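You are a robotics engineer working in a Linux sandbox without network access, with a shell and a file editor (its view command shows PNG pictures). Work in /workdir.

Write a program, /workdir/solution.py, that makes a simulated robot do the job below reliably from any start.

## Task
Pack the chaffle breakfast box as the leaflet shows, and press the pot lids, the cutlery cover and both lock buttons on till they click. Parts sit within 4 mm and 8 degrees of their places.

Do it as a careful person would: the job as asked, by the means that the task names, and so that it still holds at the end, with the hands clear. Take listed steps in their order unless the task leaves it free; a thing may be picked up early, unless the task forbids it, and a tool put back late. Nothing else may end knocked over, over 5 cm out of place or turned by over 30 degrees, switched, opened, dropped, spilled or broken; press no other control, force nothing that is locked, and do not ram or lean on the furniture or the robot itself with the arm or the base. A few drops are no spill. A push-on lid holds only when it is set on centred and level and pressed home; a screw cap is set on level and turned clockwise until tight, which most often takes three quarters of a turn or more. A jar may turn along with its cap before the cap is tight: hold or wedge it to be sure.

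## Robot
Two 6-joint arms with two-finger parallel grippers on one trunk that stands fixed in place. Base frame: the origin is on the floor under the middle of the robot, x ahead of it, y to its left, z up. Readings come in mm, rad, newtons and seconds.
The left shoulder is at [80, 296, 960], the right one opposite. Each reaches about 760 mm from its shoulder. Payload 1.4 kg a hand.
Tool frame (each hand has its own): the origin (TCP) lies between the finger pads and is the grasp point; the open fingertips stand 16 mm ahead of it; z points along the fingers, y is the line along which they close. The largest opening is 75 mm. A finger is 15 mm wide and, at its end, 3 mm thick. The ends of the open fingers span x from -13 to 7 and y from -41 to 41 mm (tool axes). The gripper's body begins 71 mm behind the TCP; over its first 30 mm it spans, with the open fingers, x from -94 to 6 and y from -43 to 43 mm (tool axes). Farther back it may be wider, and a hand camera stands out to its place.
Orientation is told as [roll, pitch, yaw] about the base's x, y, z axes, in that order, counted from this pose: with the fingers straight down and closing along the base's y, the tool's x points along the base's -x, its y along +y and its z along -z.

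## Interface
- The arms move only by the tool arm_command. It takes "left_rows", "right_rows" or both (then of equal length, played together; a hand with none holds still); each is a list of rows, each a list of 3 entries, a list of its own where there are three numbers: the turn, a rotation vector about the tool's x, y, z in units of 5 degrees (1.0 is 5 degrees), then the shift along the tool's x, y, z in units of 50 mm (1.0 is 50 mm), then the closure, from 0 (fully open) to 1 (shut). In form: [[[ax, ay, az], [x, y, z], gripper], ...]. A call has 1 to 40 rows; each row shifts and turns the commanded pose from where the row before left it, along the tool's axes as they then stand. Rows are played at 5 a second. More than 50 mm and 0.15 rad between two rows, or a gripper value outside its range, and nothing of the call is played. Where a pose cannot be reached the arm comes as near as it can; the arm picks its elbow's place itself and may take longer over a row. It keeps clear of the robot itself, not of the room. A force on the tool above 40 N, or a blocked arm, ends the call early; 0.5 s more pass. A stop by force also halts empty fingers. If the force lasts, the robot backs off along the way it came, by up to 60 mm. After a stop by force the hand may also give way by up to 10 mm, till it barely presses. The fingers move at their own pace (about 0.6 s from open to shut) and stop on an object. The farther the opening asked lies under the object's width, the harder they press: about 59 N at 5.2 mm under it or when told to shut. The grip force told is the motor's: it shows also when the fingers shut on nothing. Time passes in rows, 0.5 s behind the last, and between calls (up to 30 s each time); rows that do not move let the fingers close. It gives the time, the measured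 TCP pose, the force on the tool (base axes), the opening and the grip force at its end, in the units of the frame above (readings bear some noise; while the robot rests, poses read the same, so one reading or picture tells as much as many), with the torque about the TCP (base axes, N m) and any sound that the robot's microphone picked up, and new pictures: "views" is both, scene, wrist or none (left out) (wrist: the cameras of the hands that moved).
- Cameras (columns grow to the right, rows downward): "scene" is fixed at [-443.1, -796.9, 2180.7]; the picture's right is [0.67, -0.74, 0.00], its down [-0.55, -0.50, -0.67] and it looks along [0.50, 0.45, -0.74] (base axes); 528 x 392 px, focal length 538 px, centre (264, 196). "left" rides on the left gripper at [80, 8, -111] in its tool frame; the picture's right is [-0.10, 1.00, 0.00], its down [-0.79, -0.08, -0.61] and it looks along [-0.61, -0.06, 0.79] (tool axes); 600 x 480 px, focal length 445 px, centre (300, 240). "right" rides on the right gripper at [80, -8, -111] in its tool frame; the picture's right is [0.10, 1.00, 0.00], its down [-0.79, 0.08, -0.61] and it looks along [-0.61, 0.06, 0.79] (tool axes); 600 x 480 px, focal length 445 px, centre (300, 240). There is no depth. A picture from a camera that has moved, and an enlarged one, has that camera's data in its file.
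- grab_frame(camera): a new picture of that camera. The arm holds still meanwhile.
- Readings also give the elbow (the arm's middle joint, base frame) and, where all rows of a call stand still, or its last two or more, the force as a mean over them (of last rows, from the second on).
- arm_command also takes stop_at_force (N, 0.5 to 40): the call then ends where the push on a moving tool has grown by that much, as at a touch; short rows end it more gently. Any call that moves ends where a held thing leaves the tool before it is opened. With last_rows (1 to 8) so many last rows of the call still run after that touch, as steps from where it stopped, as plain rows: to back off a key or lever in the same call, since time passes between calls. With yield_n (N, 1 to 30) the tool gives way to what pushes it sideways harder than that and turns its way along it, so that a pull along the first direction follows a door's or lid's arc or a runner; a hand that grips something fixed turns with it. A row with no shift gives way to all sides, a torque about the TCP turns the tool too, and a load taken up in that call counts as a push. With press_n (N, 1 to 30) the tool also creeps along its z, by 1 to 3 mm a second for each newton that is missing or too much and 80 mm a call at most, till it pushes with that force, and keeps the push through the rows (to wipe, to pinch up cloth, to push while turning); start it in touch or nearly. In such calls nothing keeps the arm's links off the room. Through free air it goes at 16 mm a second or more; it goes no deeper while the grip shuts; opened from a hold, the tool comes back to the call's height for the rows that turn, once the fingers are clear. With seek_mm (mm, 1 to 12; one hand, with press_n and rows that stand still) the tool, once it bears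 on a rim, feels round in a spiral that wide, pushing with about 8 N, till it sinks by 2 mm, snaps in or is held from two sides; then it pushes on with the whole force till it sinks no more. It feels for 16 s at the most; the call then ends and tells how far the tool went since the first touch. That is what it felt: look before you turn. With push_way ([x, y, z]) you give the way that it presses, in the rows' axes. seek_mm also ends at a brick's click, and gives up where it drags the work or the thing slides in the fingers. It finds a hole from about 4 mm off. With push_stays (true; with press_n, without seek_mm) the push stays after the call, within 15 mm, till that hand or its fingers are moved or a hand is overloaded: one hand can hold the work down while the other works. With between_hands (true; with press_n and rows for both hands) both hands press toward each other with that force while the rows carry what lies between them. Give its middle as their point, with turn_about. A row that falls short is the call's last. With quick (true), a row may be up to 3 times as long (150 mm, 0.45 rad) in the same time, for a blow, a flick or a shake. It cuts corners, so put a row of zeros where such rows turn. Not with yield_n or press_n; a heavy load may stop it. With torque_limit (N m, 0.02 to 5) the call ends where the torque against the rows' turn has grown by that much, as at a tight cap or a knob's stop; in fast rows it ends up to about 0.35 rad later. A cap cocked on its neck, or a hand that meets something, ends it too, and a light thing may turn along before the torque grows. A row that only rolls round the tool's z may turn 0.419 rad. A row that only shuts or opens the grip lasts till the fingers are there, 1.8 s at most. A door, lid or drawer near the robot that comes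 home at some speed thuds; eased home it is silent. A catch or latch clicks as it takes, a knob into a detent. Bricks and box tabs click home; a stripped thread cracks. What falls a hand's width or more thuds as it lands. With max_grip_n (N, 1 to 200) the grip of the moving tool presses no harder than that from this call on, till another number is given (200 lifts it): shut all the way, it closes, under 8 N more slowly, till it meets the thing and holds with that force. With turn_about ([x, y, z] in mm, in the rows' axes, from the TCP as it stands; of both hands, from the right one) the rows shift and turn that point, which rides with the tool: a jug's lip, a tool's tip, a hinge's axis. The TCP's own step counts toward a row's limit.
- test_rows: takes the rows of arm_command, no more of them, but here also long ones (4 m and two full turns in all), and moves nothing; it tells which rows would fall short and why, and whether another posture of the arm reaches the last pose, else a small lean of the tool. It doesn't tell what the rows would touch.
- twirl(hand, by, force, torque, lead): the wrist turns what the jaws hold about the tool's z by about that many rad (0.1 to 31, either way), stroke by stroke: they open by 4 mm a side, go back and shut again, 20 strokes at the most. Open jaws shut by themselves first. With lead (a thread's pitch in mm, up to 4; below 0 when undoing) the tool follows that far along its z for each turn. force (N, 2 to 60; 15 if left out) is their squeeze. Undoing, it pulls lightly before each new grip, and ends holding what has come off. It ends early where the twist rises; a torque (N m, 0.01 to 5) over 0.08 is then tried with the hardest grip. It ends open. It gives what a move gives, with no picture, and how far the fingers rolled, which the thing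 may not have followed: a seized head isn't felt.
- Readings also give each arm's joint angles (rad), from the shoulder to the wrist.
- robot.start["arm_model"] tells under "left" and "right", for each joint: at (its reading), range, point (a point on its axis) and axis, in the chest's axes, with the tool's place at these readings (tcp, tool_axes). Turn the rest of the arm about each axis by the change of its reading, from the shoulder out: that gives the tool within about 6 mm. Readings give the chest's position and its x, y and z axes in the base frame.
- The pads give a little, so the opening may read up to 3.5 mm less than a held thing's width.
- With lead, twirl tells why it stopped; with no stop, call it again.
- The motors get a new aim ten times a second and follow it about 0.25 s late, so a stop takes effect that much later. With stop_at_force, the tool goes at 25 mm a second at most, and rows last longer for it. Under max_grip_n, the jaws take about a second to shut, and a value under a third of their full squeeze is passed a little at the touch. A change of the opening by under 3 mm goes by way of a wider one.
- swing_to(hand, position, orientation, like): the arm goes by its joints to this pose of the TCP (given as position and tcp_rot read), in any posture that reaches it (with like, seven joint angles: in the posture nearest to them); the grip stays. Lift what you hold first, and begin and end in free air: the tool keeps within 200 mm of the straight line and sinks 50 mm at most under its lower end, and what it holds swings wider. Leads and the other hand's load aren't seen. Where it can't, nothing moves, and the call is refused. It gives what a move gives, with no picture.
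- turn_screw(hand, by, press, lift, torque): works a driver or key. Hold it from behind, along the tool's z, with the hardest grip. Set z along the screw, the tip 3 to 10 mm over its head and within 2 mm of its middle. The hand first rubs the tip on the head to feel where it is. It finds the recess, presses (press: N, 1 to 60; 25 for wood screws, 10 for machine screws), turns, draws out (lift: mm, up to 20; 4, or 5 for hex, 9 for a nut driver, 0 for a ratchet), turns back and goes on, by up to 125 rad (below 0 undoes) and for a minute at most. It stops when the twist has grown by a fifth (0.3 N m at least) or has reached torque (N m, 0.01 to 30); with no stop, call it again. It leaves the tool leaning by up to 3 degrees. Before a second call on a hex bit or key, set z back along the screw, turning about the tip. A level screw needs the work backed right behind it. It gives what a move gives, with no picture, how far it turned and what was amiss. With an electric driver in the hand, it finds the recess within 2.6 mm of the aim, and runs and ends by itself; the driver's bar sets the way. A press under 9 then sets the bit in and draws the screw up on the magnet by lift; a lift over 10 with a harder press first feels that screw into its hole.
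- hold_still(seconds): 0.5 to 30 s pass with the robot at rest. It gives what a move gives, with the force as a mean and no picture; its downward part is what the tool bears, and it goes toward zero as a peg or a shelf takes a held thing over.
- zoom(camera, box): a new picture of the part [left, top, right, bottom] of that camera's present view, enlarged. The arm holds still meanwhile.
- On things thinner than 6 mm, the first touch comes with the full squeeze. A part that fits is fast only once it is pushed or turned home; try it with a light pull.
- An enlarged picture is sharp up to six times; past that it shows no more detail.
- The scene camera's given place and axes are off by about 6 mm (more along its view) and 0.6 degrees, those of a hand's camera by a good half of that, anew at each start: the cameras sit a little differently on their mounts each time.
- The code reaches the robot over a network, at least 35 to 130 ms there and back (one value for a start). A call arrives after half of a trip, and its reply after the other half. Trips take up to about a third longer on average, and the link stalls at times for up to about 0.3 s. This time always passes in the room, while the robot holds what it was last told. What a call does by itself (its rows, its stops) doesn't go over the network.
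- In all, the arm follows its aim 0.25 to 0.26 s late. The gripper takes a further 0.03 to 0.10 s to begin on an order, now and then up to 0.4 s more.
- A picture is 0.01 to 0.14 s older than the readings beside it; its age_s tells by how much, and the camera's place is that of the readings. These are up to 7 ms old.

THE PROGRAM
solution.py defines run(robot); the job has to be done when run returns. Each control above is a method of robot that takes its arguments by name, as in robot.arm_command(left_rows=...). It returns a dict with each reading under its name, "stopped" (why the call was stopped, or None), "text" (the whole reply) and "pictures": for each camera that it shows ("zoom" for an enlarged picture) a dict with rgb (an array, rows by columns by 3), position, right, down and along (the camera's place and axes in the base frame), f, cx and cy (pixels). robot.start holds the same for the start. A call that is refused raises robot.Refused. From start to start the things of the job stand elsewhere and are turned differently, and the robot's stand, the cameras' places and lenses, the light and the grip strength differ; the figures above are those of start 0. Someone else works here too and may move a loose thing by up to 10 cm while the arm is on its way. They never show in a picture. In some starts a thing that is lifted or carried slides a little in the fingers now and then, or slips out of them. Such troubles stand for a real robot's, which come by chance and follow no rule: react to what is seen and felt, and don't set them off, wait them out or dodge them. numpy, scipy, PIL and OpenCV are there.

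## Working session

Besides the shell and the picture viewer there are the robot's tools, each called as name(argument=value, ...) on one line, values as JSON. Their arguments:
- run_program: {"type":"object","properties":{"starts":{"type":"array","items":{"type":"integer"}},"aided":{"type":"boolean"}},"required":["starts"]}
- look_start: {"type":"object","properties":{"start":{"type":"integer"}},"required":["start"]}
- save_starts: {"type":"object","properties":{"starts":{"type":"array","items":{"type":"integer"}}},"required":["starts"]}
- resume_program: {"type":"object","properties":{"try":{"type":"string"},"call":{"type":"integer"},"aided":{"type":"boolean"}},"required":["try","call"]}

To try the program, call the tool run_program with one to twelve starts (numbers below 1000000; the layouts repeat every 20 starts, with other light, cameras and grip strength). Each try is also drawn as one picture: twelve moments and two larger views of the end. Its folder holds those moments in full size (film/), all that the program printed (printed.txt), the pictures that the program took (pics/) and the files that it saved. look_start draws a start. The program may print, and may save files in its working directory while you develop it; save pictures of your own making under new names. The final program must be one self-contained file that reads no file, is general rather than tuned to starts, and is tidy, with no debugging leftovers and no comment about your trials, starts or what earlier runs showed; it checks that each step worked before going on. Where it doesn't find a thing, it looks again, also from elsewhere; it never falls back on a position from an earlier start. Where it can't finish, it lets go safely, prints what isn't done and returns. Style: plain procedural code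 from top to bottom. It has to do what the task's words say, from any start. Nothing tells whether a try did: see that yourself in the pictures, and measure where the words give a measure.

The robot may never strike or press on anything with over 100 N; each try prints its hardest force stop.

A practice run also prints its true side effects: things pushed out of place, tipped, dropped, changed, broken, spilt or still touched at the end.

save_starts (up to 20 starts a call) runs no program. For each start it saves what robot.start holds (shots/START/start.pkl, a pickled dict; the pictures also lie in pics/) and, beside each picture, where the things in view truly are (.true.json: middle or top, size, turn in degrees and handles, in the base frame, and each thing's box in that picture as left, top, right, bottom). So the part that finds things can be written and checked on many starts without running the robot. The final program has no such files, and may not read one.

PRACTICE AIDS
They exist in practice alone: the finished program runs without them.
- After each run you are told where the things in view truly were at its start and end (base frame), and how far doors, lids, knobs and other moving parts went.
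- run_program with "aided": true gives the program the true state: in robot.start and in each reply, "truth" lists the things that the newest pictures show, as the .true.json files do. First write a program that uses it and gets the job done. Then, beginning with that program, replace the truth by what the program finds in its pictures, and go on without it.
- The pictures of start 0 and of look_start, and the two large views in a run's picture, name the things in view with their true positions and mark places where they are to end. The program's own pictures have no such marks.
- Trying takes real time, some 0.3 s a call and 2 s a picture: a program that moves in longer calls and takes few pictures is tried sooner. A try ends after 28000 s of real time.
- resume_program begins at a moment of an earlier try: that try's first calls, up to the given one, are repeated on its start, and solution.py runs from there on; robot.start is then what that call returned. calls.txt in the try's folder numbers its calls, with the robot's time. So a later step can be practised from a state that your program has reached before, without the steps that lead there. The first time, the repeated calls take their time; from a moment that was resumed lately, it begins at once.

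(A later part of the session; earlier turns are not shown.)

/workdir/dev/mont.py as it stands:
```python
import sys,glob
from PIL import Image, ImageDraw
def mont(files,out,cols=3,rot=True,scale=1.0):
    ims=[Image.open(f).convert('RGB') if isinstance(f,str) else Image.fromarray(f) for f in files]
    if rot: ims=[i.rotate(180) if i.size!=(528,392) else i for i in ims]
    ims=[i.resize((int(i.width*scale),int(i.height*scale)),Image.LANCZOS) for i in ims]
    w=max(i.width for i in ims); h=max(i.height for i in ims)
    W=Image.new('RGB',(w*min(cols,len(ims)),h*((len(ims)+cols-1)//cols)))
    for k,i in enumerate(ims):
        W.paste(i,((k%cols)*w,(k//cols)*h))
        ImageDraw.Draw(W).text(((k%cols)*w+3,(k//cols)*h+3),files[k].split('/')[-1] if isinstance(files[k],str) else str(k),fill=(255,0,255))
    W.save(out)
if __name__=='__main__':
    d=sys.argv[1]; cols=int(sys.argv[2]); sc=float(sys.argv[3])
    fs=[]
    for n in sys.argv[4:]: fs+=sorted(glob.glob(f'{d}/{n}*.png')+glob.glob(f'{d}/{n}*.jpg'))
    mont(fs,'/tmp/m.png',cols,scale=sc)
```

View /tmp/m.png

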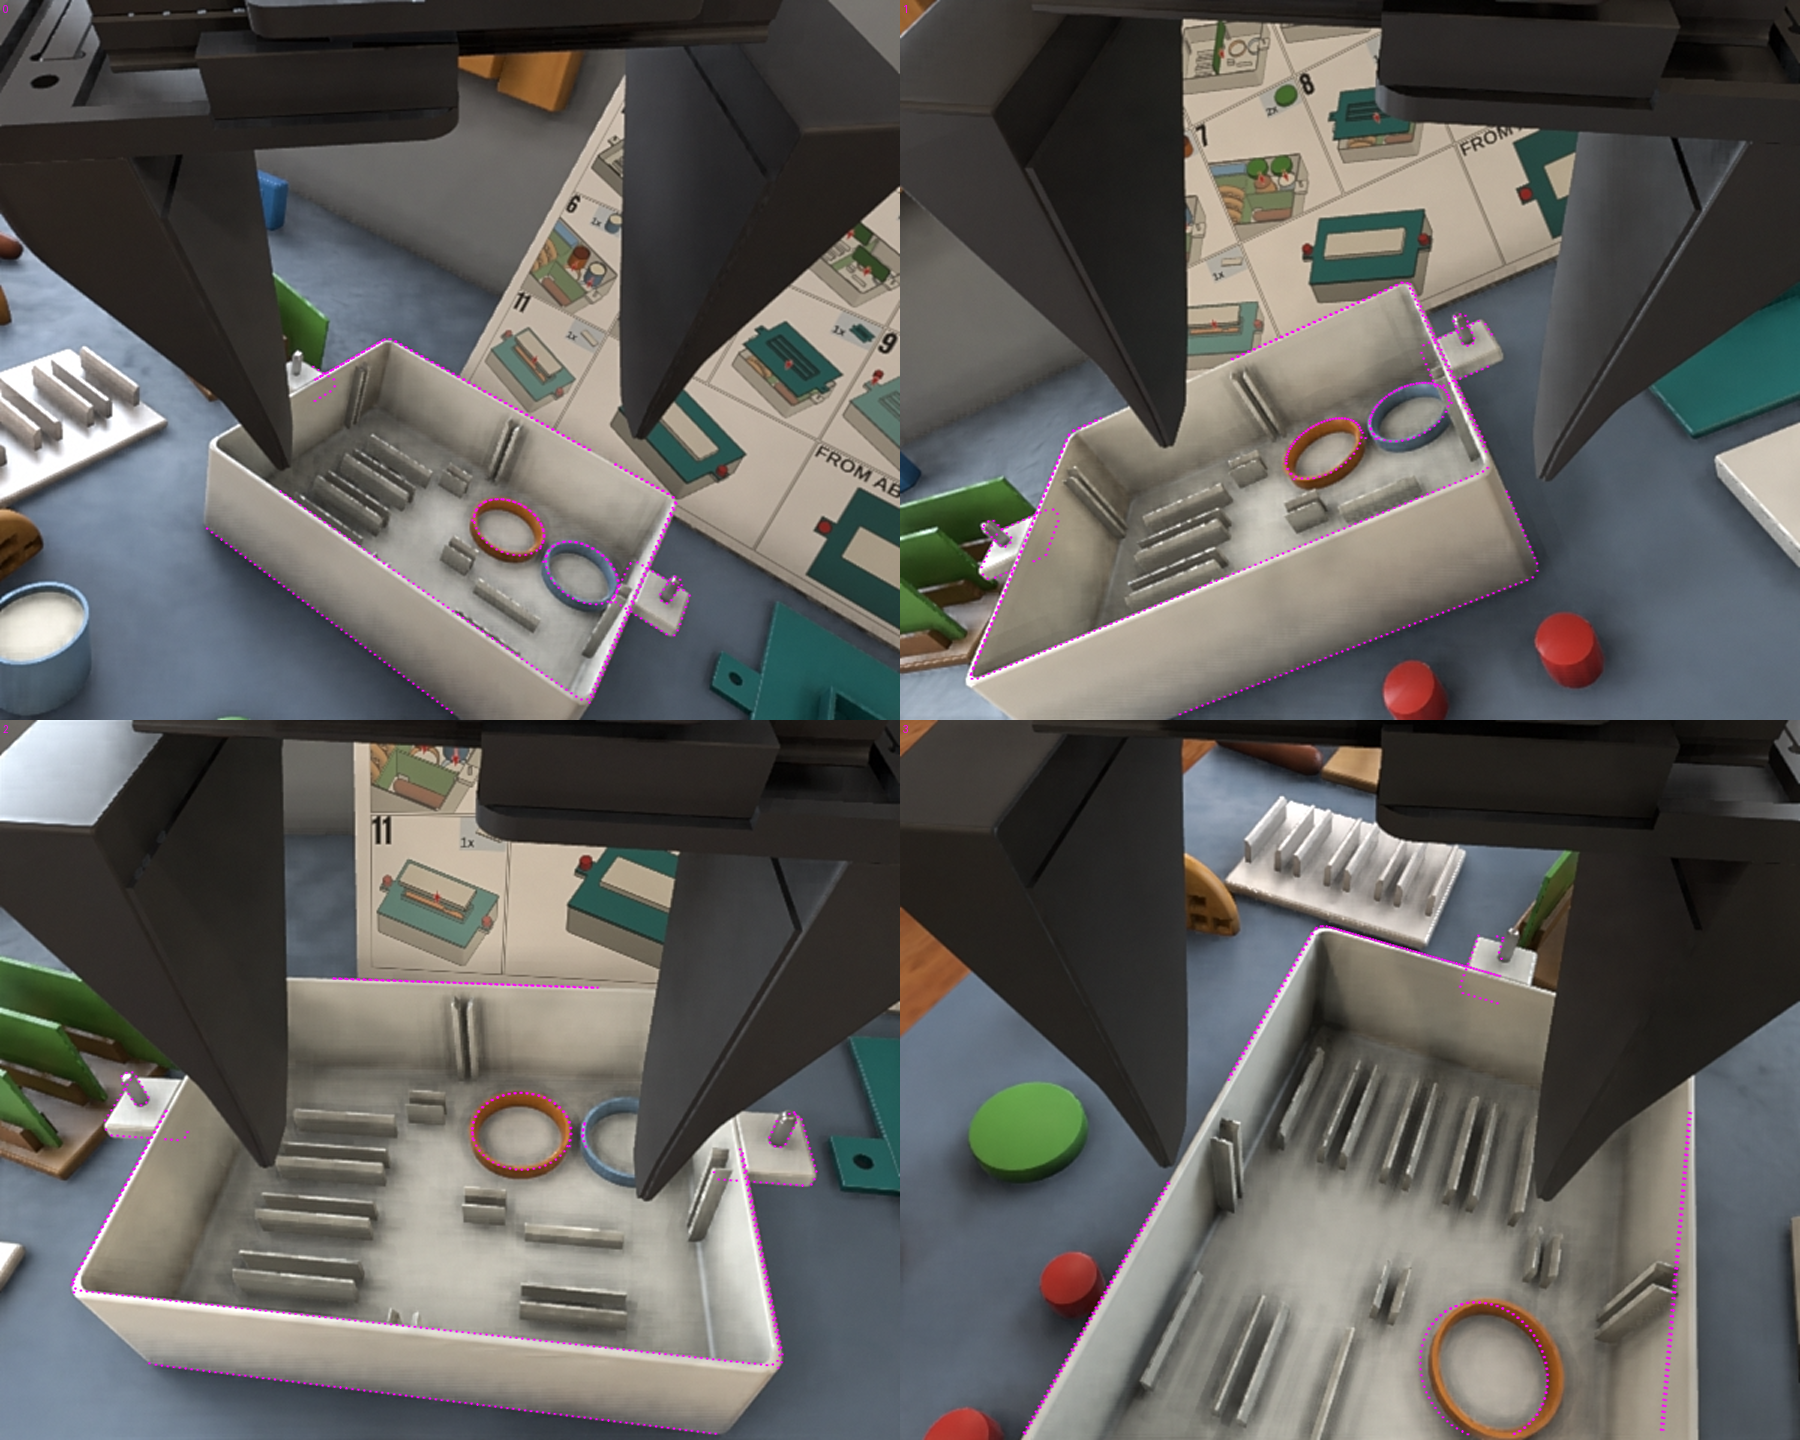

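```bash
cd /workdir; ls; ls dev runs; cat dev/k.py
```

```text
dev
pics
runs
shots
solution.py
start0
dev:
__pycache__
geo.py
geo3.pkl
ident0.py
ident1.py
k.py
kin0.py
mont.py
sfm.py
sfm1.pkl
sfm3.pkl
sfm4.pkl
sfm7.pkl
sfm8.pkl
t1.py
t2.py
v0.py

runs:
002_start0
003_start3
004_start3
005_start16
005_start3
006_start3
006_start4
006_start5
006_start6
006_start7
006_start8
007_start1
007_start3
007_start4
007_start7
007_start8
import numpy as np, pickle, time
from scipy.spatial.transform import Rotation as Rot
np.set_printoptions(precision=2, suppress=True, linewidth=200)
R0=np.diag([-1.,1,-1])
def Rx(a): c,s=np.cos(a),np.sin(a); return np.array([[1,0,0],[0,c,-s],[0,s,c]])
def Ry(a): c,s=np.cos(a),np.sin(a); return np.array([[c,0,s],[0,1,0],[-s,0,c]])
def Rz(a): c,s=np.cos(a),np.sin(a); return np.array([[c,-s,0],[s,c,0],[0,0,1]])
SIDE={'left':1,'right':-1}
LO=np.array([-2.583,-1.536,0.035,-1.536,0.035,-2.059]); HI=np.array([3.019,2.059,3.054,1.536,3.107,2.059])
def fk(h,q):
    s=SIDE[h]
    R=Rz(-s*q[0]); p=np.array([60,300*s,960.])+R@[20,0,0]
    R=R@Ry(q[1]); p=p+R@[0,0,264]
    R=R@Ry(q[2]-np.pi/2); p=p+R@[245,0,60]
    R=R@Ry(q[3]-np.pi/2); p=p+R@[0,0,-74]
    R=R@Rx(s*(q[4]-np.pi/2))@Rz(s*q[5])
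    return p+R@[-44,0,-166.3], R@R0
def ik(h,p,R):
    s=SIDE[h]
    W=p+R@[-44,0,-166.3]-[60,300*s,960]
    psi=np.arctan2(W[1],W[0])
    M=Rz(-psi)@R@R0
    al=np.arcsin(-M[1,2]); th=np.arctan2(M[0,2],M[2,2]); ga=np.arctan2(M[1,0],M[1,1])
    r=np.hypot(W[0],W[1])-20+74*np.sin(th); z=W[2]+74*np.cos(th)
    L1,L2=264,np.hypot(245,60); d=np.hypot(r,z)
    if d>L1+L2: return None
    e=np.arccos(np.clip((d*d-L1*L1-L2*L2)/(2*L1*L2),-1,1))
    q2=np.arctan2(r,z)-np.arctan2(L2*np.sin(e),L1+L2*np.cos(e))
    q3=e+np.arctan2(60,245)
    q4=th-q2-q3+np.pi
    return np.array([-s*psi,q2,q3,q4,np.pi/2+s*al,s*ga])
def ok(q): return q is not None and (q>LO).all() and (q<HI).all()
def pose(r,h):
    return np.array(r[h+'_position']), Rot.from_euler('xyz',r[h+'_tcp_rot']).as_matrix()@R0
def joints(r,h): return np.delete(np.array(r[h+'_joint angles']),2)
def ori(yaw,tilt,roll=0): return Rz(np.radians(yaw))@Ry(-np.radians(tilt))@Rz(np.radians(roll))@R0
def rows_between(p0,Ra,p1,Rb,g,step=30,astep=0.1):
    rv=Rot.from_matrix(Ra.T@Rb).as_rotvec()
    n=int(max(1,np.ceil(np.linalg.norm(p1-p0)/step),np.ceil(np.linalg.norm(rv)/astep)))
    rows=[];R=Ra
    for i in range(n):
        rows.append([(np.degrees(rv)/n/5).tolist(),(R.T@(p1-p0)/n/50).tolist(),g])
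        R=R@Rot.from_rotvec(rv/n).as_matrix()
    return rows
if __name__=='__main__':
    for s in (0,9):
        S=pickle.load(open(f'/workdir/shots/{s}/start.pkl','rb'))
        for h in SIDE:
            q=joints(S,h); p,R=pose(S,h)
            print(q,ik(h,p,R),fk(h,q)[0],p,np.abs(fk(h,q)[1]-R).max())
    print(ik('left',np.array([620,20,1020.]),ori(-17,20)))
    print(ik('left',np.array([620,20,1020.]),ori(-20,50)))

def cam_in_tool(h):
    s=SIDE[h]
    right=np.array([-0.097*s,0.9953,0]); along=np.array([-0.6064,-0.0591*s,0.793]); along/=np.linalg.norm(along)
    right-=along*(right@along); right/=np.linalg.norm(right)
    return np.array([80.4,7.8*s,-111.]), np.c_[right,np.cross(along,right),along]
def view_pose(h,P,dist,px=(300,100),roll=0,tmin=-10,dyaw=0,zmin=850):
    c,C=cam_in_tool(h)
    ray=C@np.array([(px[0]-300)/445.2,(px[1]-240)/445.2,1]); ray/=np.linalg.norm(ray)
    P=np.array(P,float)
    yaw=np.degrees(np.arctan2(P[1]-300*SIDE[h],P[0]-60))+dyaw
    for t in range(tmin,80,2):
        R=ori(yaw,t,roll); p=P-R@(c+ray*dist)
        q=ik(h,p,R)
        if ok(q) and q[2]>0.6 and p[2]>zmin and q[3]<1.5: return p,R
    return None
class Arm:
    def __init__(s,robot,h,log):
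        s.robot=robot; s.h=h; s.p,s.R=pose(robot.start,h); s.g=0; s.log=log
    def go(s,p,R,g=None,step=45,astep=0.14,hold=0,**kw):
        if g is not None: s.g=g
        p=np.array(p,float); h=s.h
        rows=rows_between(s.p,s.R,p,R,s.g,step,astep)+[[[0,0,0],[0,0,0],s.g]]*hold
        r=s.robot.arm_command(**{h+'_rows':rows},**kw)
        s.p,s.R=p,R
        s.log.append((h,p,R,r))
        return r
def path_rows(poses,g):
    rows=[]
    for (p0,Ra),(p1,Rb) in zip(poses[:-1],poses[1:]):
        rows.append([(np.degrees(Rot.from_matrix(Ra.T@Rb).as_rotvec())/5).tolist(),(Ra.T@(p1-p0)/50).tolist(),g])
    return rows
def jgo(s,p,R,g=None,hold=0,**kw):
    if g is not None: s.g=g
    p=np.array(p,float); h=s.h
    q0=ik(h,s.p,s.R); q1=ik(h,p,R)
    for n in range(1,60):
        poses=[fk(h,q0+(q1-q0)*i/n) for i in range(n+1)]
        rows=path_rows(poses,s.g)
        if max(np.linalg.norm(r[0]) for r in rows)<np.degrees(0.145)/5 and max(np.linalg.norm(r[1]) for r in rows)<0.97: break
    rows+=[[[0,0,0],[0,0,0],s.g]]*hold
    r=s.robot.arm_command(**{h+'_rows':rows},**kw)
    s.p,s.R=p,R
    s.log.append((h,p,R,r))
    extra=[l for l in r['text'].split('\n') if not l.startswith(('t:','left_','right_','chest')) and 'joints allow' not in l]
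    if extra: print('   !!',extra)
    return r
Arm.jgo=jgo
import cv2
def proj(pic,X):
    d=np.asarray(X,float)-pic['position']; z=d@np.array(pic['along'])
    return np.stack([pic['cx']+pic['f']*(d@np.array(pic['right']))/z,pic['cy']+pic['f']*(d@np.array(pic['down']))/z],-1)
def rectify(pic,O,U,V,ur,vr,s=4,grid=10,off=-0.5):
    u=np.arange(ur[0]*s,ur[1]*s)/s; v=np.arange(vr[0]*s,vr[1]*s)/s
    X=np.asarray(O,float)+u[None,:,None]*np.asarray(U)+v[:,None,None]*np.asarray(V)
    m=(proj(pic,X)+off).astype(np.float32)
    im=cv2.remap(np.ascontiguousarray(pic['rgb']),m[...,0],m[...,1],cv2.INTER_CUBIC)
    if grid:
        o=im.copy()
        for a in range(-400,1000,grid):
            if ur[0]<=a<ur[1]:
                x=int((a-ur[0])*s); cv2.line(o,(x,0),(x,im.shape[0]),(0,255,255),1)
            if vr[0]<=a<vr[1]:
                y=int((a-vr[0])*s); cv2.line(o,(0,y),(im.shape[1],y),(0,255,255),1)
        im=cv2.addWeighted(im,.8,o,.2,0)
        for a in range(-400,1000,grid*2):
            if ur[0]<=a<ur[1]: cv2.putText(im,str(a),(int((a-ur[0])*s),12),0,.4,(255,0,255),1)
            if vr[0]<=a<vr[1]: cv2.putText(im,str(a),(0,int((a-vr[0])*s)),0,.4,(255,0,255),1)
    return im
```

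```bash
cd /workdir; cat dev/v0.py; cat dev/geo.py
```

```text
from k import *
from scipy.spatial import ConvexHull
import itertools
def T(R=np.eye(3),p=(0,0,0)):
    M=np.eye(4); M[:3,:3]=R; M[:3,3]=p; return M
def inv(M): return T(M[:3,:3].T,-M[:3,:3].T@M[:3,3])
def app(M,X): return np.asarray(X,float)@M[:3,:3].T+M[:3,3]
def expT(v): return T(Rot.from_rotvec(v[3:]).as_matrix(),v[:3])
def logT(M): return np.r_[M[:3,3],Rot.from_matrix(M[:3,:3]).as_rotvec()]
def cub(x0,x1,y0,y1,z0,z1): return np.array(list(itertools.product((x0,x1),(y0,y1),(z0,z1))),float)
def circ(x,y,r,zs,n=48):
    a=np.arange(n)*2*np.pi/n
    return np.vstack([np.c_[x+r*np.cos(a),y+r*np.sin(a),np.full(n,z)] for z in zs])
def rrect(a,b,r,zs):
    t=np.linspace(0,np.pi/2,5)
    return np.vstack([np.c_[sx*(a-r+r*np.cos(t)),sy*(b-r+r*np.sin(t)),np.full(5,z)] for sx in(1,-1) for sy in(1,-1) for z in zs])
def planes(V): return np.unique(np.round(ConvexHull(V).equations,4),axis=0)
def hidden(X,eye,solids,gap=0.6):
    hid=np.zeros(len(X),bool); D=eye-X; L=np.linalg.norm(D,axis=1); D=D/L[:,None]
    for E in solids:
        a=X@E[:,:3].T+E[:,3]; b=D@E[:,:3].T
        with np.errstate(divide='ignore',invalid='ignore'): t=-a/b
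        t0=np.where(b<0,t,-np.inf).max(1); t1=np.where(b>=0,t,np.inf).min(1)
        hid|=np.minimum(t1,L)>np.maximum(t0,gap)+1e-6
    return hid
def mkview(pic):
    img=pic['rgb'].astype(np.float32)
    return dict(img=cv2.GaussianBlur(np.sqrt(img+4)*8,(0,0),0.7),rgb=pic['rgb'],f=pic['f'],c=np.array([pic['cx'],pic['cy']])-0.5,
        T=T(np.c_[pic['right'],pic['down'],pic['along']],pic['position']))
def px(v,Xc): return Xc[...,:2]/Xc[...,2:]*v['f']+v['c']
def contour(v,M,V,step):
    Xc=app(M,V)
    if Xc[:,2].min()<15: return np.zeros((0,3)),np.zeros((0,2)),np.zeros((0,3))
    u=px(v,Xc); h=cv2.convexHull(u.astype(np.float32),returnPoints=False)[:,0]; g=np.roll(h,-1)
    d=u[g]-u[h]; L=np.linalg.norm(d,axis=1)+1e-9; S=np.r_[0,np.cumsum(L)]
    s=np.arange(step/2,S[-1],step); k=np.searchsorted(S,s)-1; t=(s-S[k])/L[k]
    za,zb=Xc[h[k],2],Xc[g[k],2]; t=t*za/(t*za+(1-t)*zb)
    n=np.c_[d[k,1],-d[k,0]]/L[k,None]
    return V[h[k]]+t[:,None]*(V[g[k]]-V[h[k]]),n,np.c_[h[k],g[k],t]
def finger_hulls(opening,m=0):
    out=[]
    for s in (1,-1):
        V=[]
        for z,x0,x1,th in ((16+m,-7,5,2.5),(-10,-31,5.5,7),(-54,-72,6,24),(-72,-94,6,24)):
            V+=[(x,s*(opening/2+y),z) for x in (x0-m,x1+m) for y in (-m,th+m)]
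        out.append(np.array(V,float))
    out.append(cub(-94-m,8+m,-65,65,-100,-62+m))
    return out
def profiles(v,u,n,L,w=1.5):
    t=np.arange(-L-1,L+2); tan=np.c_[-n[:,1],n[:,0]]
    acc=0
    for o in (-w,0,w):
        m=(u[:,None]+t[None,:,None]*n[:,None]+o*tan[:,None]).astype(np.float32)
        acc=acc+cv2.remap(v['img'],m[...,0],m[...,1],cv2.INTER_LINEAR,borderMode=cv2.BORDER_REPLICATE)
    return acc/3
def samples(v,M,model,extra,step=6):
    eye=inv(M)[:3,3]; Xs=[];Ns=[];Rs=[];Is=[];Ks=[]
    for i,(V,r) in enumerate(model['lines']):
        X,n,k=contour(v,M,V,step); Xs.append(X);Ns.append(n);Rs.append(np.full(len(X),r));Is.append(np.full(len(X),i));Ks.append(k)
    X,n,r,I,K=map(np.concatenate,(Xs,Ns,Rs,Is,Ks))
    Xc=app(M,X); Xo=Xc+np.c_[n,np.zeros(len(n))]*r[:,None]; u=px(v,Xo); H,W=v['img'].shape[:2]
    keep=(u[:,0]>3)&(u[:,0]<W-4)&(u[:,1]>3)&(u[:,1]<H-4)&~hidden(app(inv(M),Xo),eye,model['solids'])&~hidden(Xo,np.zeros(3),extra)
    return X[keep],n[keep],r[keep],I[keep],K[keep]
def edge_px(v,M,X,n,r):
    Xc=app(M,X); u=px(v,Xc); w=(u-v['c'])/v['f']
    k=np.sqrt((1+(w*w).sum(1))*(1+((w*n).sum(1))**2))
    return u+n*(r*v['f']*k/np.linalg.norm(Xc,axis=1))[:,None]
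def search(v,u,n,L,sig):
    P=profiles(v,u,n,L+1); G=np.linalg.norm(P[:,2:]-P[:,:-2],axis=2)/2
    t=np.arange(-L,L+1); g=G[:,1:-1]; pk=(g>=G[:,:-2])&(g>G[:,2:])
    sc=np.where(pk,np.minimum(g,8+0.1*g)*np.exp(-.5*(t/sig)**2),0); k=sc.argmax(1); i=np.arange(len(u))
    a,b,c=G[i,k],G[i,k+1],G[i,k+2]
    return t[k]+np.clip(.5*(a-c)/(a-2*b+c-1e-9),-.5,.5),np.clip((b-1)/5,0,1)*(sc[i,k]>0)
def jac(v,M,X,n):
    Xc=app(M,X); z=Xc[:,2:]
    g=np.c_[n,-(n*Xc[:,:2]/z).sum(1)]*v['f']/z
    g=g@M[:3,:3]
    return np.c_[g,np.cross(X,g)]
def fit(v,M,model,extra,Ls=(16,12,8,6,4,3,3,2,2,2)):
    for L in Ls:
        X,n,r,I,K=samples(v,M,model,extra)
        d,w0=search(v,edge_px(v,M,X,n,r),n,L,L*.7); J=jac(v,M,X,n); x=np.zeros(6)
        for it in range(4):
            e=d-J@x; w=w0/(1+(e/(L*(.6 if it==0 else .25)))**2)
            H=J.T@(J*w[:,None])+np.diag([1e-3]*3+[30]*3)*L*L/4; x=np.linalg.solve(H,J.T@(w*d))
        M=M@expT(x)
    return M,H,(w0*(abs(e)<.8)).sum()/len(e),(X,n,r,I,K,e,w0)
def draw(v,M,model,extra,s=1,im=None,col=(255,0,255)):
    if im is None: im=cv2.resize(v['rgb'],None,fx=s,fy=s,interpolation=cv2.INTER_CUBIC)
    X,n,r,I,K=samples(v,M,model,extra,4)
    for u in edge_px(v,M,X,n,r): cv2.circle(im,tuple(int(round(a)) for a in ((u+.5)*s-.5)*16),10,col,-1,cv2.LINE_AA,4)
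    return im
def fingers_in_cam(h,opening,m=4):
    c,C=cam_in_tool(h); M=inv(T(C,c))
    return [planes(app(M,V)) for V in finger_hulls(opening,m)]
from t2 import *
def geofit(build,g,free,items,Ls,sig=2.,verbose=True,step=5):
    # items: list of [view, M, extra]
    for L in Ls:
        model=build(g); pert=[build({**g,k:g[k]+.01}) for k in free]
        n=len(free); H=np.eye(n)/sig**2; b=np.zeros(n); keep=[]; E=[]
        for it in items:
            v,M,ex=it
            X,nn,r,I,K=samples(v,M,model,ex,step)
            if len(X)<20: keep.append(None); continue
            u=edge_px(v,M,X,nn,r); d,w0=search(v,u,nn,L,L*.7); J=jac(v,M,X,nn)
            off=np.cumsum([0]+[len(V) for V,_ in model['lines']])[I]; i0=off+K[:,0].astype(int); i1=off+K[:,1].astype(int)
            G=np.zeros((len(X),n))
            for k,m in enumerate(pert):
                A=np.vstack([V for V,_ in m['lines']]); r2=np.array([a for _,a in m['lines']])[I]
                G[:,k]=((edge_px(v,M,A[i0]+K[:,2:]*(A[i1]-A[i0]),nn,r2)-u)*nn).sum(1)/.01
            w=w0/(1+(d/(L*.35))**2); Hp=J.T@(J*w[:,None])+np.diag([1e-2]*3+[300]*3); Hi=np.linalg.inv(Hp); W=G.T@(J*w[:,None])
            H+=G.T@(G*w[:,None])-W@Hi@W.T; b+=G.T@(w*d)-W@Hi@(J.T@(w*d)); keep.append((Hi,W,J.T@(w*d))); E.append(abs(d[w0>.5]))
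        x=np.linalg.solve(H,b) if n else np.zeros(0)
        for k,a in zip(free,x): g[k]+=a
        for it,kp in zip(items,keep):
            if kp: it[1]=it[1]@expT(kp[0]@(kp[2]-kp[1].T@x))
    if verbose: print('med',np.median(np.concatenate(E)),{k:round(float(g[k]),2) for k in free})
    return g
def prism_x(x0,x1,yz): return np.array([(x,y,z) for x in (x0,x1) for y,z in yz],float)
def slot(x,l,y,gap,t,h,c):
    return [prism_x(x-l/2,x+l/2,[(y+s*gap/2,3),(y+s*(gap/2+t),3),(y+s*(gap/2+t),h),(y+s*(gap/2+t-.4),h),(y+s*gap/2,h-c)]) for s in(1,-1)]
def box(g):
    a,b,H,w,e=g['a'],g['b'],g['H'],g['w'],g['e']
    lines=[(rrect(a-e,b-e,g['cr']-e,(e,H-e)),e),(rrect(a-w,b-w,max(.5,g['cr']-w),(H-g['ie'],)),0)]
    solids=[cub(-a+2,a-2,s*(b-w+.5),s*(b-.5),.5,H-1) for s in(1,-1)]+[cub(s*(a-w+.5),s*(a-.5),-b+2,b-2,.5,H-1) for s in(1,-1)]+[cub(-a+2,a-2,-b+2,b-2,.5,2.3)]
    for x in (g['x1'],g['x2']):
        lines+=[(circ(x,g['ry'],g['ro'],(g['fl'],g['rh'])),0),(circ(x,g['ry'],g['ri'],(g['rh'],)),0)]
    for s in (1,-1):
        lines+=[(cub(s*(a-8),s*(g['ta']-1),-g['tb']+1,g['tb']-1,g['t0']+1,g['t1']-1),1),(circ(s*g['px'],0,g['pr'],(g['t1'],g['ph']-1.5),16),0)]
        solids+=[cub(s*(a-1),s*(g['ta']-.7),-g['tb']+.7,g['tb']-.7,g['t0']+.7,g['t1']-.7)]
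    if g.get('ribs'):
        R=[]
        for k in range(4): R+=slot(g['cx'],g['cl'],g[f'cy{k}'],g['cg'],g['ct'],g['ch'],g['cc'])
        for k in range(2): R+=slot(g['sx'],g['sl'],g[f'sy{k}'],g['sg'],g['ct'],g['sh'],g['cc'])
        for k in range(2): R+=slot(g[f'dx{k}'],g['dl'],g[f'dy{k}'],g['dg'],g['dt'],g['dh'],g['cc'])
        lines+=[(V,0) for V in R]; solids+=[V.mean(0)+(V-V.mean(0))*[.98,.8,.95] for V in R]
    return dict(lines=lines,solids=[planes(V) for V in solids])
if __name__=='__main__':
    V=calibrated(3); x,y,a=BOX[3]; B=T(Rz(np.radians(a)),[x,y,740])@T(Rz(np.radians(-1)),[9,-13,-3])
    g=dict(a=110,b=83,H=61,w=3,e=1,cr=6,ie=.5,x1=33,x2=84,ry=39,ro=23.5,ri=21.5,rh=11,fl=3,ta=134,tb=14,t0=52,t1=60,px=122,pr=3,ph=77)
    items=[[v,inv(v['T'])@B,fingers_in_cam(v['h'],75,6)] for v in V]
    geofit(box,g,[],items,(10,8,6,6))
    free=[k for k in g if k not in('b','ph','e')]
    for i in range(2): geofit(box,g,free,items,(5,4,3,3,2,2))
    pickle.dump((g,[(it[1]) for it in items]),open('geo3.pkl','wb'))
    mont([draw(*items[i][:2],box(g),items[i][2],1.5) for i in (12,26,42,44)],'/tmp/m.png',2)
```

View /workdir/start0/pics/000_scene.png

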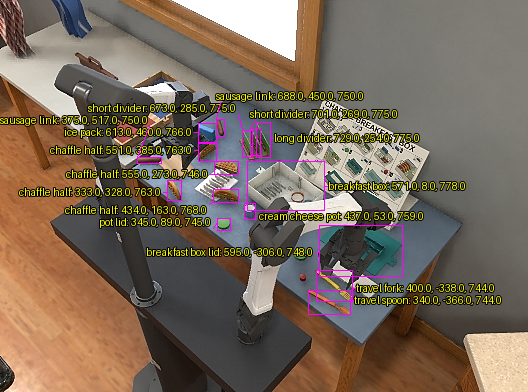

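```bash
cd /workdir; ls runs/005_start3/pics runs/005_start16/pics runs/004_start3/pics runs/003_start3/pics runs/002_start0/pics | grep -v json; cat dev/t2.py dev/ident1.py dev/ident0.py; cat solution.py
```

```text
runs/002_start0/pics:
000_left.png
000_right.png
000_scene.png
001_zoom.png
002_zoom.png
003_zoom.png
004_zoom.png
005_zoom.png
006_zoom.png
007_zoom.png
008_zoom.png

runs/003_start3/pics:
000_left.png
000_right.png
000_scene.png

runs/004_start3/pics:
000_left.png
000_right.png
000_scene.png
002_left.png
016_scene.png
017_zoom.png
018_zoom.png
019_zoom.png
020_zoom.png

runs/005_start16/pics:
000_left.png
000_right.png
000_scene.png
001_left.png
002_zoom.png
003_zoom.png
004_zoom.png
005_zoom.png
008_right.png
009_zoom.png
010_zoom.png
011_zoom.png
012_zoom.png
013_right.png
014_zoom.png
015_zoom.png
016_zoom.png
017_zoom.png
019_right.png
020_zoom.png
021_zoom.png
022_right.png
023_zoom.png
024_zoom.png
025_right.png
027_zoom.png
028_zoom.png
029_right.png
030_zoom.png
031_zoom.png
032_right.png
033_zoom.png
034_zoom.png
035_right.png
037_zoom.png
038_zoom.png
039_right.png
040_zoom.png
041_zoom.png
042_right.png
043_zoom.png
044_zoom.png
045_right.png
047_zoom.png
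048_zoom.png

runs/005_start3/pics:
000_left.png
000_right.png
000_scene.png
001_left.png
002_zoom.png
003_zoom.png
004_zoom.png
005_zoom.png
008_right.png
009_zoom.png
010_zoom.png
011_zoom.png
012_zoom.png
013_right.png
014_zoom.png
015_zoom.png
016_zoom.png
017_zoom.png
018_right.png
020_zoom.png
021_zoom.png
022_right.png
023_zoom.png
024_zoom.png
025_right.png
026_zoom.png
027_zoom.png
028_right.png
030_zoom.png
031_zoom.png
032_right.png
033_zoom.png
034_zoom.png
035_right.png
036_zoom.png
037_zoom.png
038_right.png
039_zoom.png
040_zoom.png
041_right.png
043_zoom.png
044_zoom.png
045_right.png
046_zoom.png
047_zoom.png
from ident1 import *
from mont import *
BOX={1:(579,3,-91),3:(556,-47,-89),4:(558,10,-90),7:(564,-3,-88),8:(553,3,-87)}
def calibrated(s):
    D=load(s); use=['off','tau','dir','stau']
    x,e,sd=solve(D,use,[3,.3,.2,.2]); n=6+6*len(use)
    log=pickle.load(open(f'/workdir/runs/007_start{s}/log.pkl','rb')); out=[]; last={}
    for h,p,R,r in log:
        if p is None: continue
        q=ik(h,*pose(r,h))
        if r.get('pictures'):
            d=dict(h=h,q=q,dirn=np.sign(q-last[h]),tau=gtorque(h,q),lag=ik(h,p,R)-q)
            y=x[7:].reshape(2,-1)[int(h=='right')]; J,p,R=chain(h,q+feats(d,use)@y[6:]); c,C=cam_in_tool(h)
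            v=mkview(r['pictures'][h]); v['T']=T(R,p)@T(C,c)@expT(y[:6]); v['d']=d; v['h']=h; out.append(v)
        last[h]=q
    print(s,np.median(abs(e),0))
    for y in x[7:].reshape(2,-1): print('    ',y[:3],*np.degrees(y[3:6])[None],*np.degrees(y[6:]).reshape(-1,6))
    return out
def aspic(v,M=np.eye(4)):
    C=inv(M)@v['T']
    return dict(rgb=v['rgb'],position=C[:3,3],right=C[:3,0],down=C[:3,1],along=C[:3,2],f=v['f'],cx=v['c'][0]+.5,cy=v['c'][1]+.5)
if __name__=='__main__':
    V=calibrated(3); x,y,a=BOX[3]; B=T(Rz(np.radians(a)),[x,y,740])
    ims=[]
    for z in (3,14,60):
        A=[];W=[]
        for v in V:
            pic=aspic(v,B)
            from sfm import fmask
            A.append(rectify(pic,[0,0,z],[1,0,0],[0,-1,0],(-150,150),(-100,100),3,0).astype(np.float32))
            pic['rgb']=np.dstack([fmask(v['h'],75)]*3)
            W.append(rectify(pic,[0,0,z],[1,0,0],[0,-1,0],(-150,150),(-100,100),3,0)>250)
        A=np.array(A); W=np.array(W); im=((A*W).sum(0)/np.maximum(W.sum(0),1))
        im=np.clip(im+1.5*(im-cv2.GaussianBlur(im,(0,0),5)),0,255).astype(np.uint8)
        ims.append(rectify(dict(rgb=im,position=np.array([0,0,-1.]),right=[1,0,0],down=[0,1,0],along=[0,0,1],f=3,cx=450.5,cy=300.5),[0,0,0],[1,0,0],[0,1,0],(-150,150),(-100,100),3))
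    mont(ims,'/tmp/m.png',2,rot=False)
from ident0 import *
def adj(M):
    R=M[:3,:3]; p=M[:3,3]; K=np.array([[0,-p[2],p[1]],[p[2],0,-p[0]],[-p[1],p[0],0]])
    return np.block([[R,K@R],[np.zeros((3,3)),R]])
def feats(d,use):
    F={'off':np.ones(6),'tau':d['tau'],'dir':d['dirn'],'gain':d['q']-[0,1,1,1,1.57,0],'stau':np.tanh(d['tau']/.05),'sin':np.sin(d['q']),'cos':np.cos(d['q']),'lag':np.degrees(d['lag'])}
    return np.hstack([np.diag(F[u]) for u in use])
def solve(D,use,sig,W=None,scale=True):
    n=6+6*len(use); x=np.zeros(7+2*n); sg=np.r_[[20]*3,[.1]*3,.02 if scale else 1e-6,np.tile(np.r_[[4]*3,[.01]*3,np.concatenate([np.ones(6)*np.radians(s) for s in sig])],2)]
    P0=np.array([600,0,800.]); w=np.ones(len(D))
    for it in range(8):
        Js=[];es=[]
        for d in D:
            o=7+n*int(d['h']=='right'); y=x[o:o+n]; Fq=feats(d,use); J,p,R=chain(d['h'],d['q']+Fq@y[6:]); c,C=cam_in_tool(d['h'])
            M=T(R,p)@T(C,c)@expT(y[:6]); Tm=d['T'].copy(); Tm[:3,3]=(Tm[:3,3]-P0)*(1+x[6]); Tm=T(p=P0)@expT(x[:6])@Tm
            e=logT(inv(M)@Tm); A=adj(inv(M)); Jx=np.zeros((6,len(x)))
            Jx[:,:6]=-A@adj(T(p=P0)); Jx[:3,6]=-M[:3,:3].T@(Tm[:3,3]-P0); Jx[:,o:o+6]=np.eye(6)
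            Jx[:,o+6:o+n]=A@np.array([np.r_[np.cross(a,b),b] for a,b in J]).T@Fq
            S=np.diag([1,1,1,286,286,286])@adj(T(p=[0,0,-300]))
            Js.append(S@Jx); es.append(S@e)
        Js=np.array(Js); es=np.array(es); ww=1/(1+(es/(1. if it>1 else 100))**2)/.4**2
        Jf=Js.reshape(-1,len(x)); H=Jf.T@(Jf*ww.reshape(-1,1))+np.diag(1/sg**2)
        x+=np.linalg.solve(H,Jf.T@(ww*es).ravel()-x/sg**2)
    return x,es,np.sqrt(np.diag(np.linalg.inv(H)))
if __name__=='__main__':
  for s in (1,3,4,7,8):
    D=load(s)
    for use in ([],['tau'],['dir'],['gain'],['tau','dir'],['tau','dir','gain']):
        x,e,sd=solve(D,['off']+use,[3]+[.5]*len(use))
        print(s,len(D),use,'rms',np.sqrt((e**2).mean(0))/[1,1,1,5,5,5],'mad',np.median(abs(e),0)/[1,1,1,5,5,5],'scale',round(x[6],4))
        if len(use)==3:
            for y in x[7:].reshape(2,-1): print('    ',y[:3],*np.degrees(y[3:6])[None],*np.degrees(y[6:]).reshape(-1,6))
  for y in sd[7:].reshape(2,-1): print(' sd ',y[:3],*np.degrees(y[3:6])[None],*np.degrees(y[6:]).reshape(-1,6))
  print(np.array([d['tau'] for d in D]).mean(0),np.array([d['tau'] for d in D]).std(0))
from v0 import *
from scipy.optimize import least_squares
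import sys
def chain(h,q):
    s=SIDE[h]; out=[]
    R=np.eye(3); p=np.array([60,300*s,919.]); out.append((p,R@[0,0,-s]))
    R=Rz(-s*q[0]); p=np.array([60,300*s,960.])+R@[20,0,0]; out.append((p,R[:,1]))
    R=R@Ry(q[1]); p=p+R@[0,0,264]; out.append((p,R[:,1]))
    R=R@Ry(q[2]-np.pi/2); p=p+R@[245,0,60]; out.append((p,R[:,1]))
    R=R@Ry(q[3]-np.pi/2); p=p+R@[0,0,-74]; out.append((p,R[:,0]*s))
    R=R@Rx(s*(q[4]-np.pi/2)); out.append((p,R[:,2]*s))
    R=R@Rz(s*q[5])
    return out,p+R@[-44,0,-166.3],R@R0
def gtorque(h,q):
    J,p,R=chain(h,q)
    ms=[(1,1.47,(J[1][0]+J[2][0])/2),(2,.98,(J[2][0]+J[3][0])/2),(3,.47,J[3][0]*.3+J[4][0]*.7),(4,.4,J[4][0]+R[:,2]*5),(5,.55,p+R@[-44,0,-90])]
    return np.array([sum(m*9.81e-3*np.cross(c-J[j][0],[0,0,-1])@J[j][1] for k,m,c in ms if k>=j) for j in range(6)])
def load(s):
    log=pickle.load(open(f'/workdir/runs/007_start{s}/log.pkl','rb'))
    A,cnt,X=pickle.load(open(f'sfm{s}.pkl','rb')); D=[];last={}
    k=0
    for h,p,R,r in log:
        if p is None: continue
        q=ik(h,*pose(r,h))
        if r.get('pictures'):
            if cnt[k]>40: D.append(dict(h=h,q=q,dirn=np.sign(q-last[h]),tau=gtorque(h,q),T=A[k],lag=ik(h,p,R)-q))
            k+=1
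        last[h]=q
    return D
def resid(x,D,use):
    G=expT(x[:6]); out=[]; P0=np.array([600,0,800])
    for d in D:
        y=x[7:].reshape(2,-1)[int(d['h']=='right')]
        q=d['q']+y[6:12]
        for k,u in enumerate(use):
            f={'tau':d['tau'],'dir':d['dirn'],'gain':d['q']-[0,1,1,1,1.57,0],'stau':np.tanh(d['tau']/.1),'sin':np.sin(d['q']),'cos':np.cos(d['q'])}[u]
            q=q+y[12+6*k:18+6*k]*f
        p,R=fk(d['h'],q); c,C=cam_in_tool(d['h'])
        M=T(R,p-P0)@T(C,c)@expT(y[:6]); Tm=d['T'].copy(); Tm[:3,3]=(Tm[:3,3]-P0)*(1+x[6])
        E=inv(M)@G@Tm; e=logT(T(p=[0,0,-300])@E@T(p=[0,0,300])); out.append(np.r_[e[:3],np.degrees(e[3:])*5])
    return np.array(out)
if __name__=='__main__':
  for s in (1,3,4):
    D=load(s)
    for use in ([],['tau'],['dir'],['gain'],['tau','dir'],['tau','dir','gain']):
        n=12+6*len(use); sig=np.r_[[20]*3,[.1]*3,.02,np.tile(np.r_[[4]*3,[.01]*3,[.05]*6,[.02]*(n-12)],2)]
        r=least_squares(lambda x:np.r_[resid(x*sig,D,use).ravel()/.7,x],np.zeros(len(sig)),loss='soft_l1',max_nfev=8)
        x=r.x*sig; e=resid(x,D,use)
        print(s,len(D),use,'rms',np.sqrt((e**2).mean(0))/[1,1,1,5,5,5],'mad',np.median(abs(e),0)/[1,1,1,5,5,5],'scale',round(x[6],4))
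        if len(use)>=2:
            for y in x[7:].reshape(2,-1): print('    ',y[:3],*np.degrees(y[3:6])[None],*np.degrees(y[6:]).reshape(-1,6))
import sys; sys.path.insert(0,'/workdir/dev')
from k import *
def run(robot):
    t0=time.time()
    log=[]
    rng=np.random.default_rng(int(abs(robot.start['left_position'][0])*10))
    L=Arm(robot,'left',log); Rr=Arm(robot,'right',log)
    def box(r):
        for t in r.get('truth',[]):
            if t['name']=='breakfast box': return np.array(t['centre'])
    B=box(robot.start)
    L.jgo([300,450,980],ori(30,0)); Rr.jgo([300,-450,980],ori(-30,0))
    for A in (L,Rr):
        n=0
        for it in range(400):
            v=view_pose(A.h,B+[rng.uniform(-20,20),rng.uniform(-20,20),0],rng.uniform(250,400),px=(rng.uniform(250,350),rng.uniform(90,170)),roll=rng.uniform(-80,80),tmin=int(rng.uniform(-10,40)),dyaw=rng.uniform(-35,35),zmin=880)
            if v is None or v[0][0]>590: continue
            c=v[0]+v[1]@cam_in_tool(A.h)[0]
            if c[2]<900: continue
            q0=ik(A.h,A.p,A.R); q1=ik(A.h,*v)
            P=[fk(A.h,q0+(q1-q0)*s) for s in np.linspace(0,1,20)]
            if min(min(p[2],(p+R@[100,0,-111])[2]) for p,R in P)<860 or max(p[0] for p,R in P)>640: continue
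            r=A.jgo(*v,hold=2,views='wrist')
            if box(r) is not None: B=box(r)
            n+=1
            if n==24: break
        A.jgo([300,450*SIDE[A.h],980],ori(30*SIDE[A.h],0))
    # gripper views
    S=robot.start['pictures']['scene']; C=np.array(S['position'])
    A=Rr if C[1]<0 else L
    for ax,sg,g in ((1,1,0),(1,-1,1),(0,1,0),(0,-1,1),(0,1,.6)):
        best=None
        for it in range(3000):
            p=np.array([rng.uniform(330,520),SIDE[A.h]*rng.uniform(250,520),rng.uniform(950,1100)])
            d=p+[0,0,40]-C; d/=np.linalg.norm(d)
            z=rng.normal(size=3); z-=d*(z@d); z/=np.linalg.norm(z)
            R=np.c_[np.cross(d*sg,z),d*sg,z] if ax==1 else np.c_[d*sg,np.cross(z,d*sg),z]
            q=ik(A.h,p,R)
            if ok(q) and q[2]>.6 and (q>LO+.15).all() and (q<HI-.15).all() and (best is None or z[2]<best[1][2,2]): best=(p,R)
        if best is None: print('none',ax,sg); continue
        r=A.jgo(*best,g=g,hold=4)
        p,R=pose(r,A.h); d=p+R@[-20,0,-70]-C; z=d@S['along']
        u,v=S['cx']+S['f']*(d@S['right'])/z,S['cy']+S['f']*(d@S['down'])/z; w=S['f']*170/z
        try: log.append((A.h,None,None,robot.zoom(camera='scene',box=[int(max(0,u-w)),int(max(0,v-w*.74)),int(min(528,u+w)),int(min(392,v+w*.74))])))
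        except robot.Refused as e: print(e)
    pickle.dump(log,open('log.pkl','wb'))
    print('real',time.time()-t0)
```

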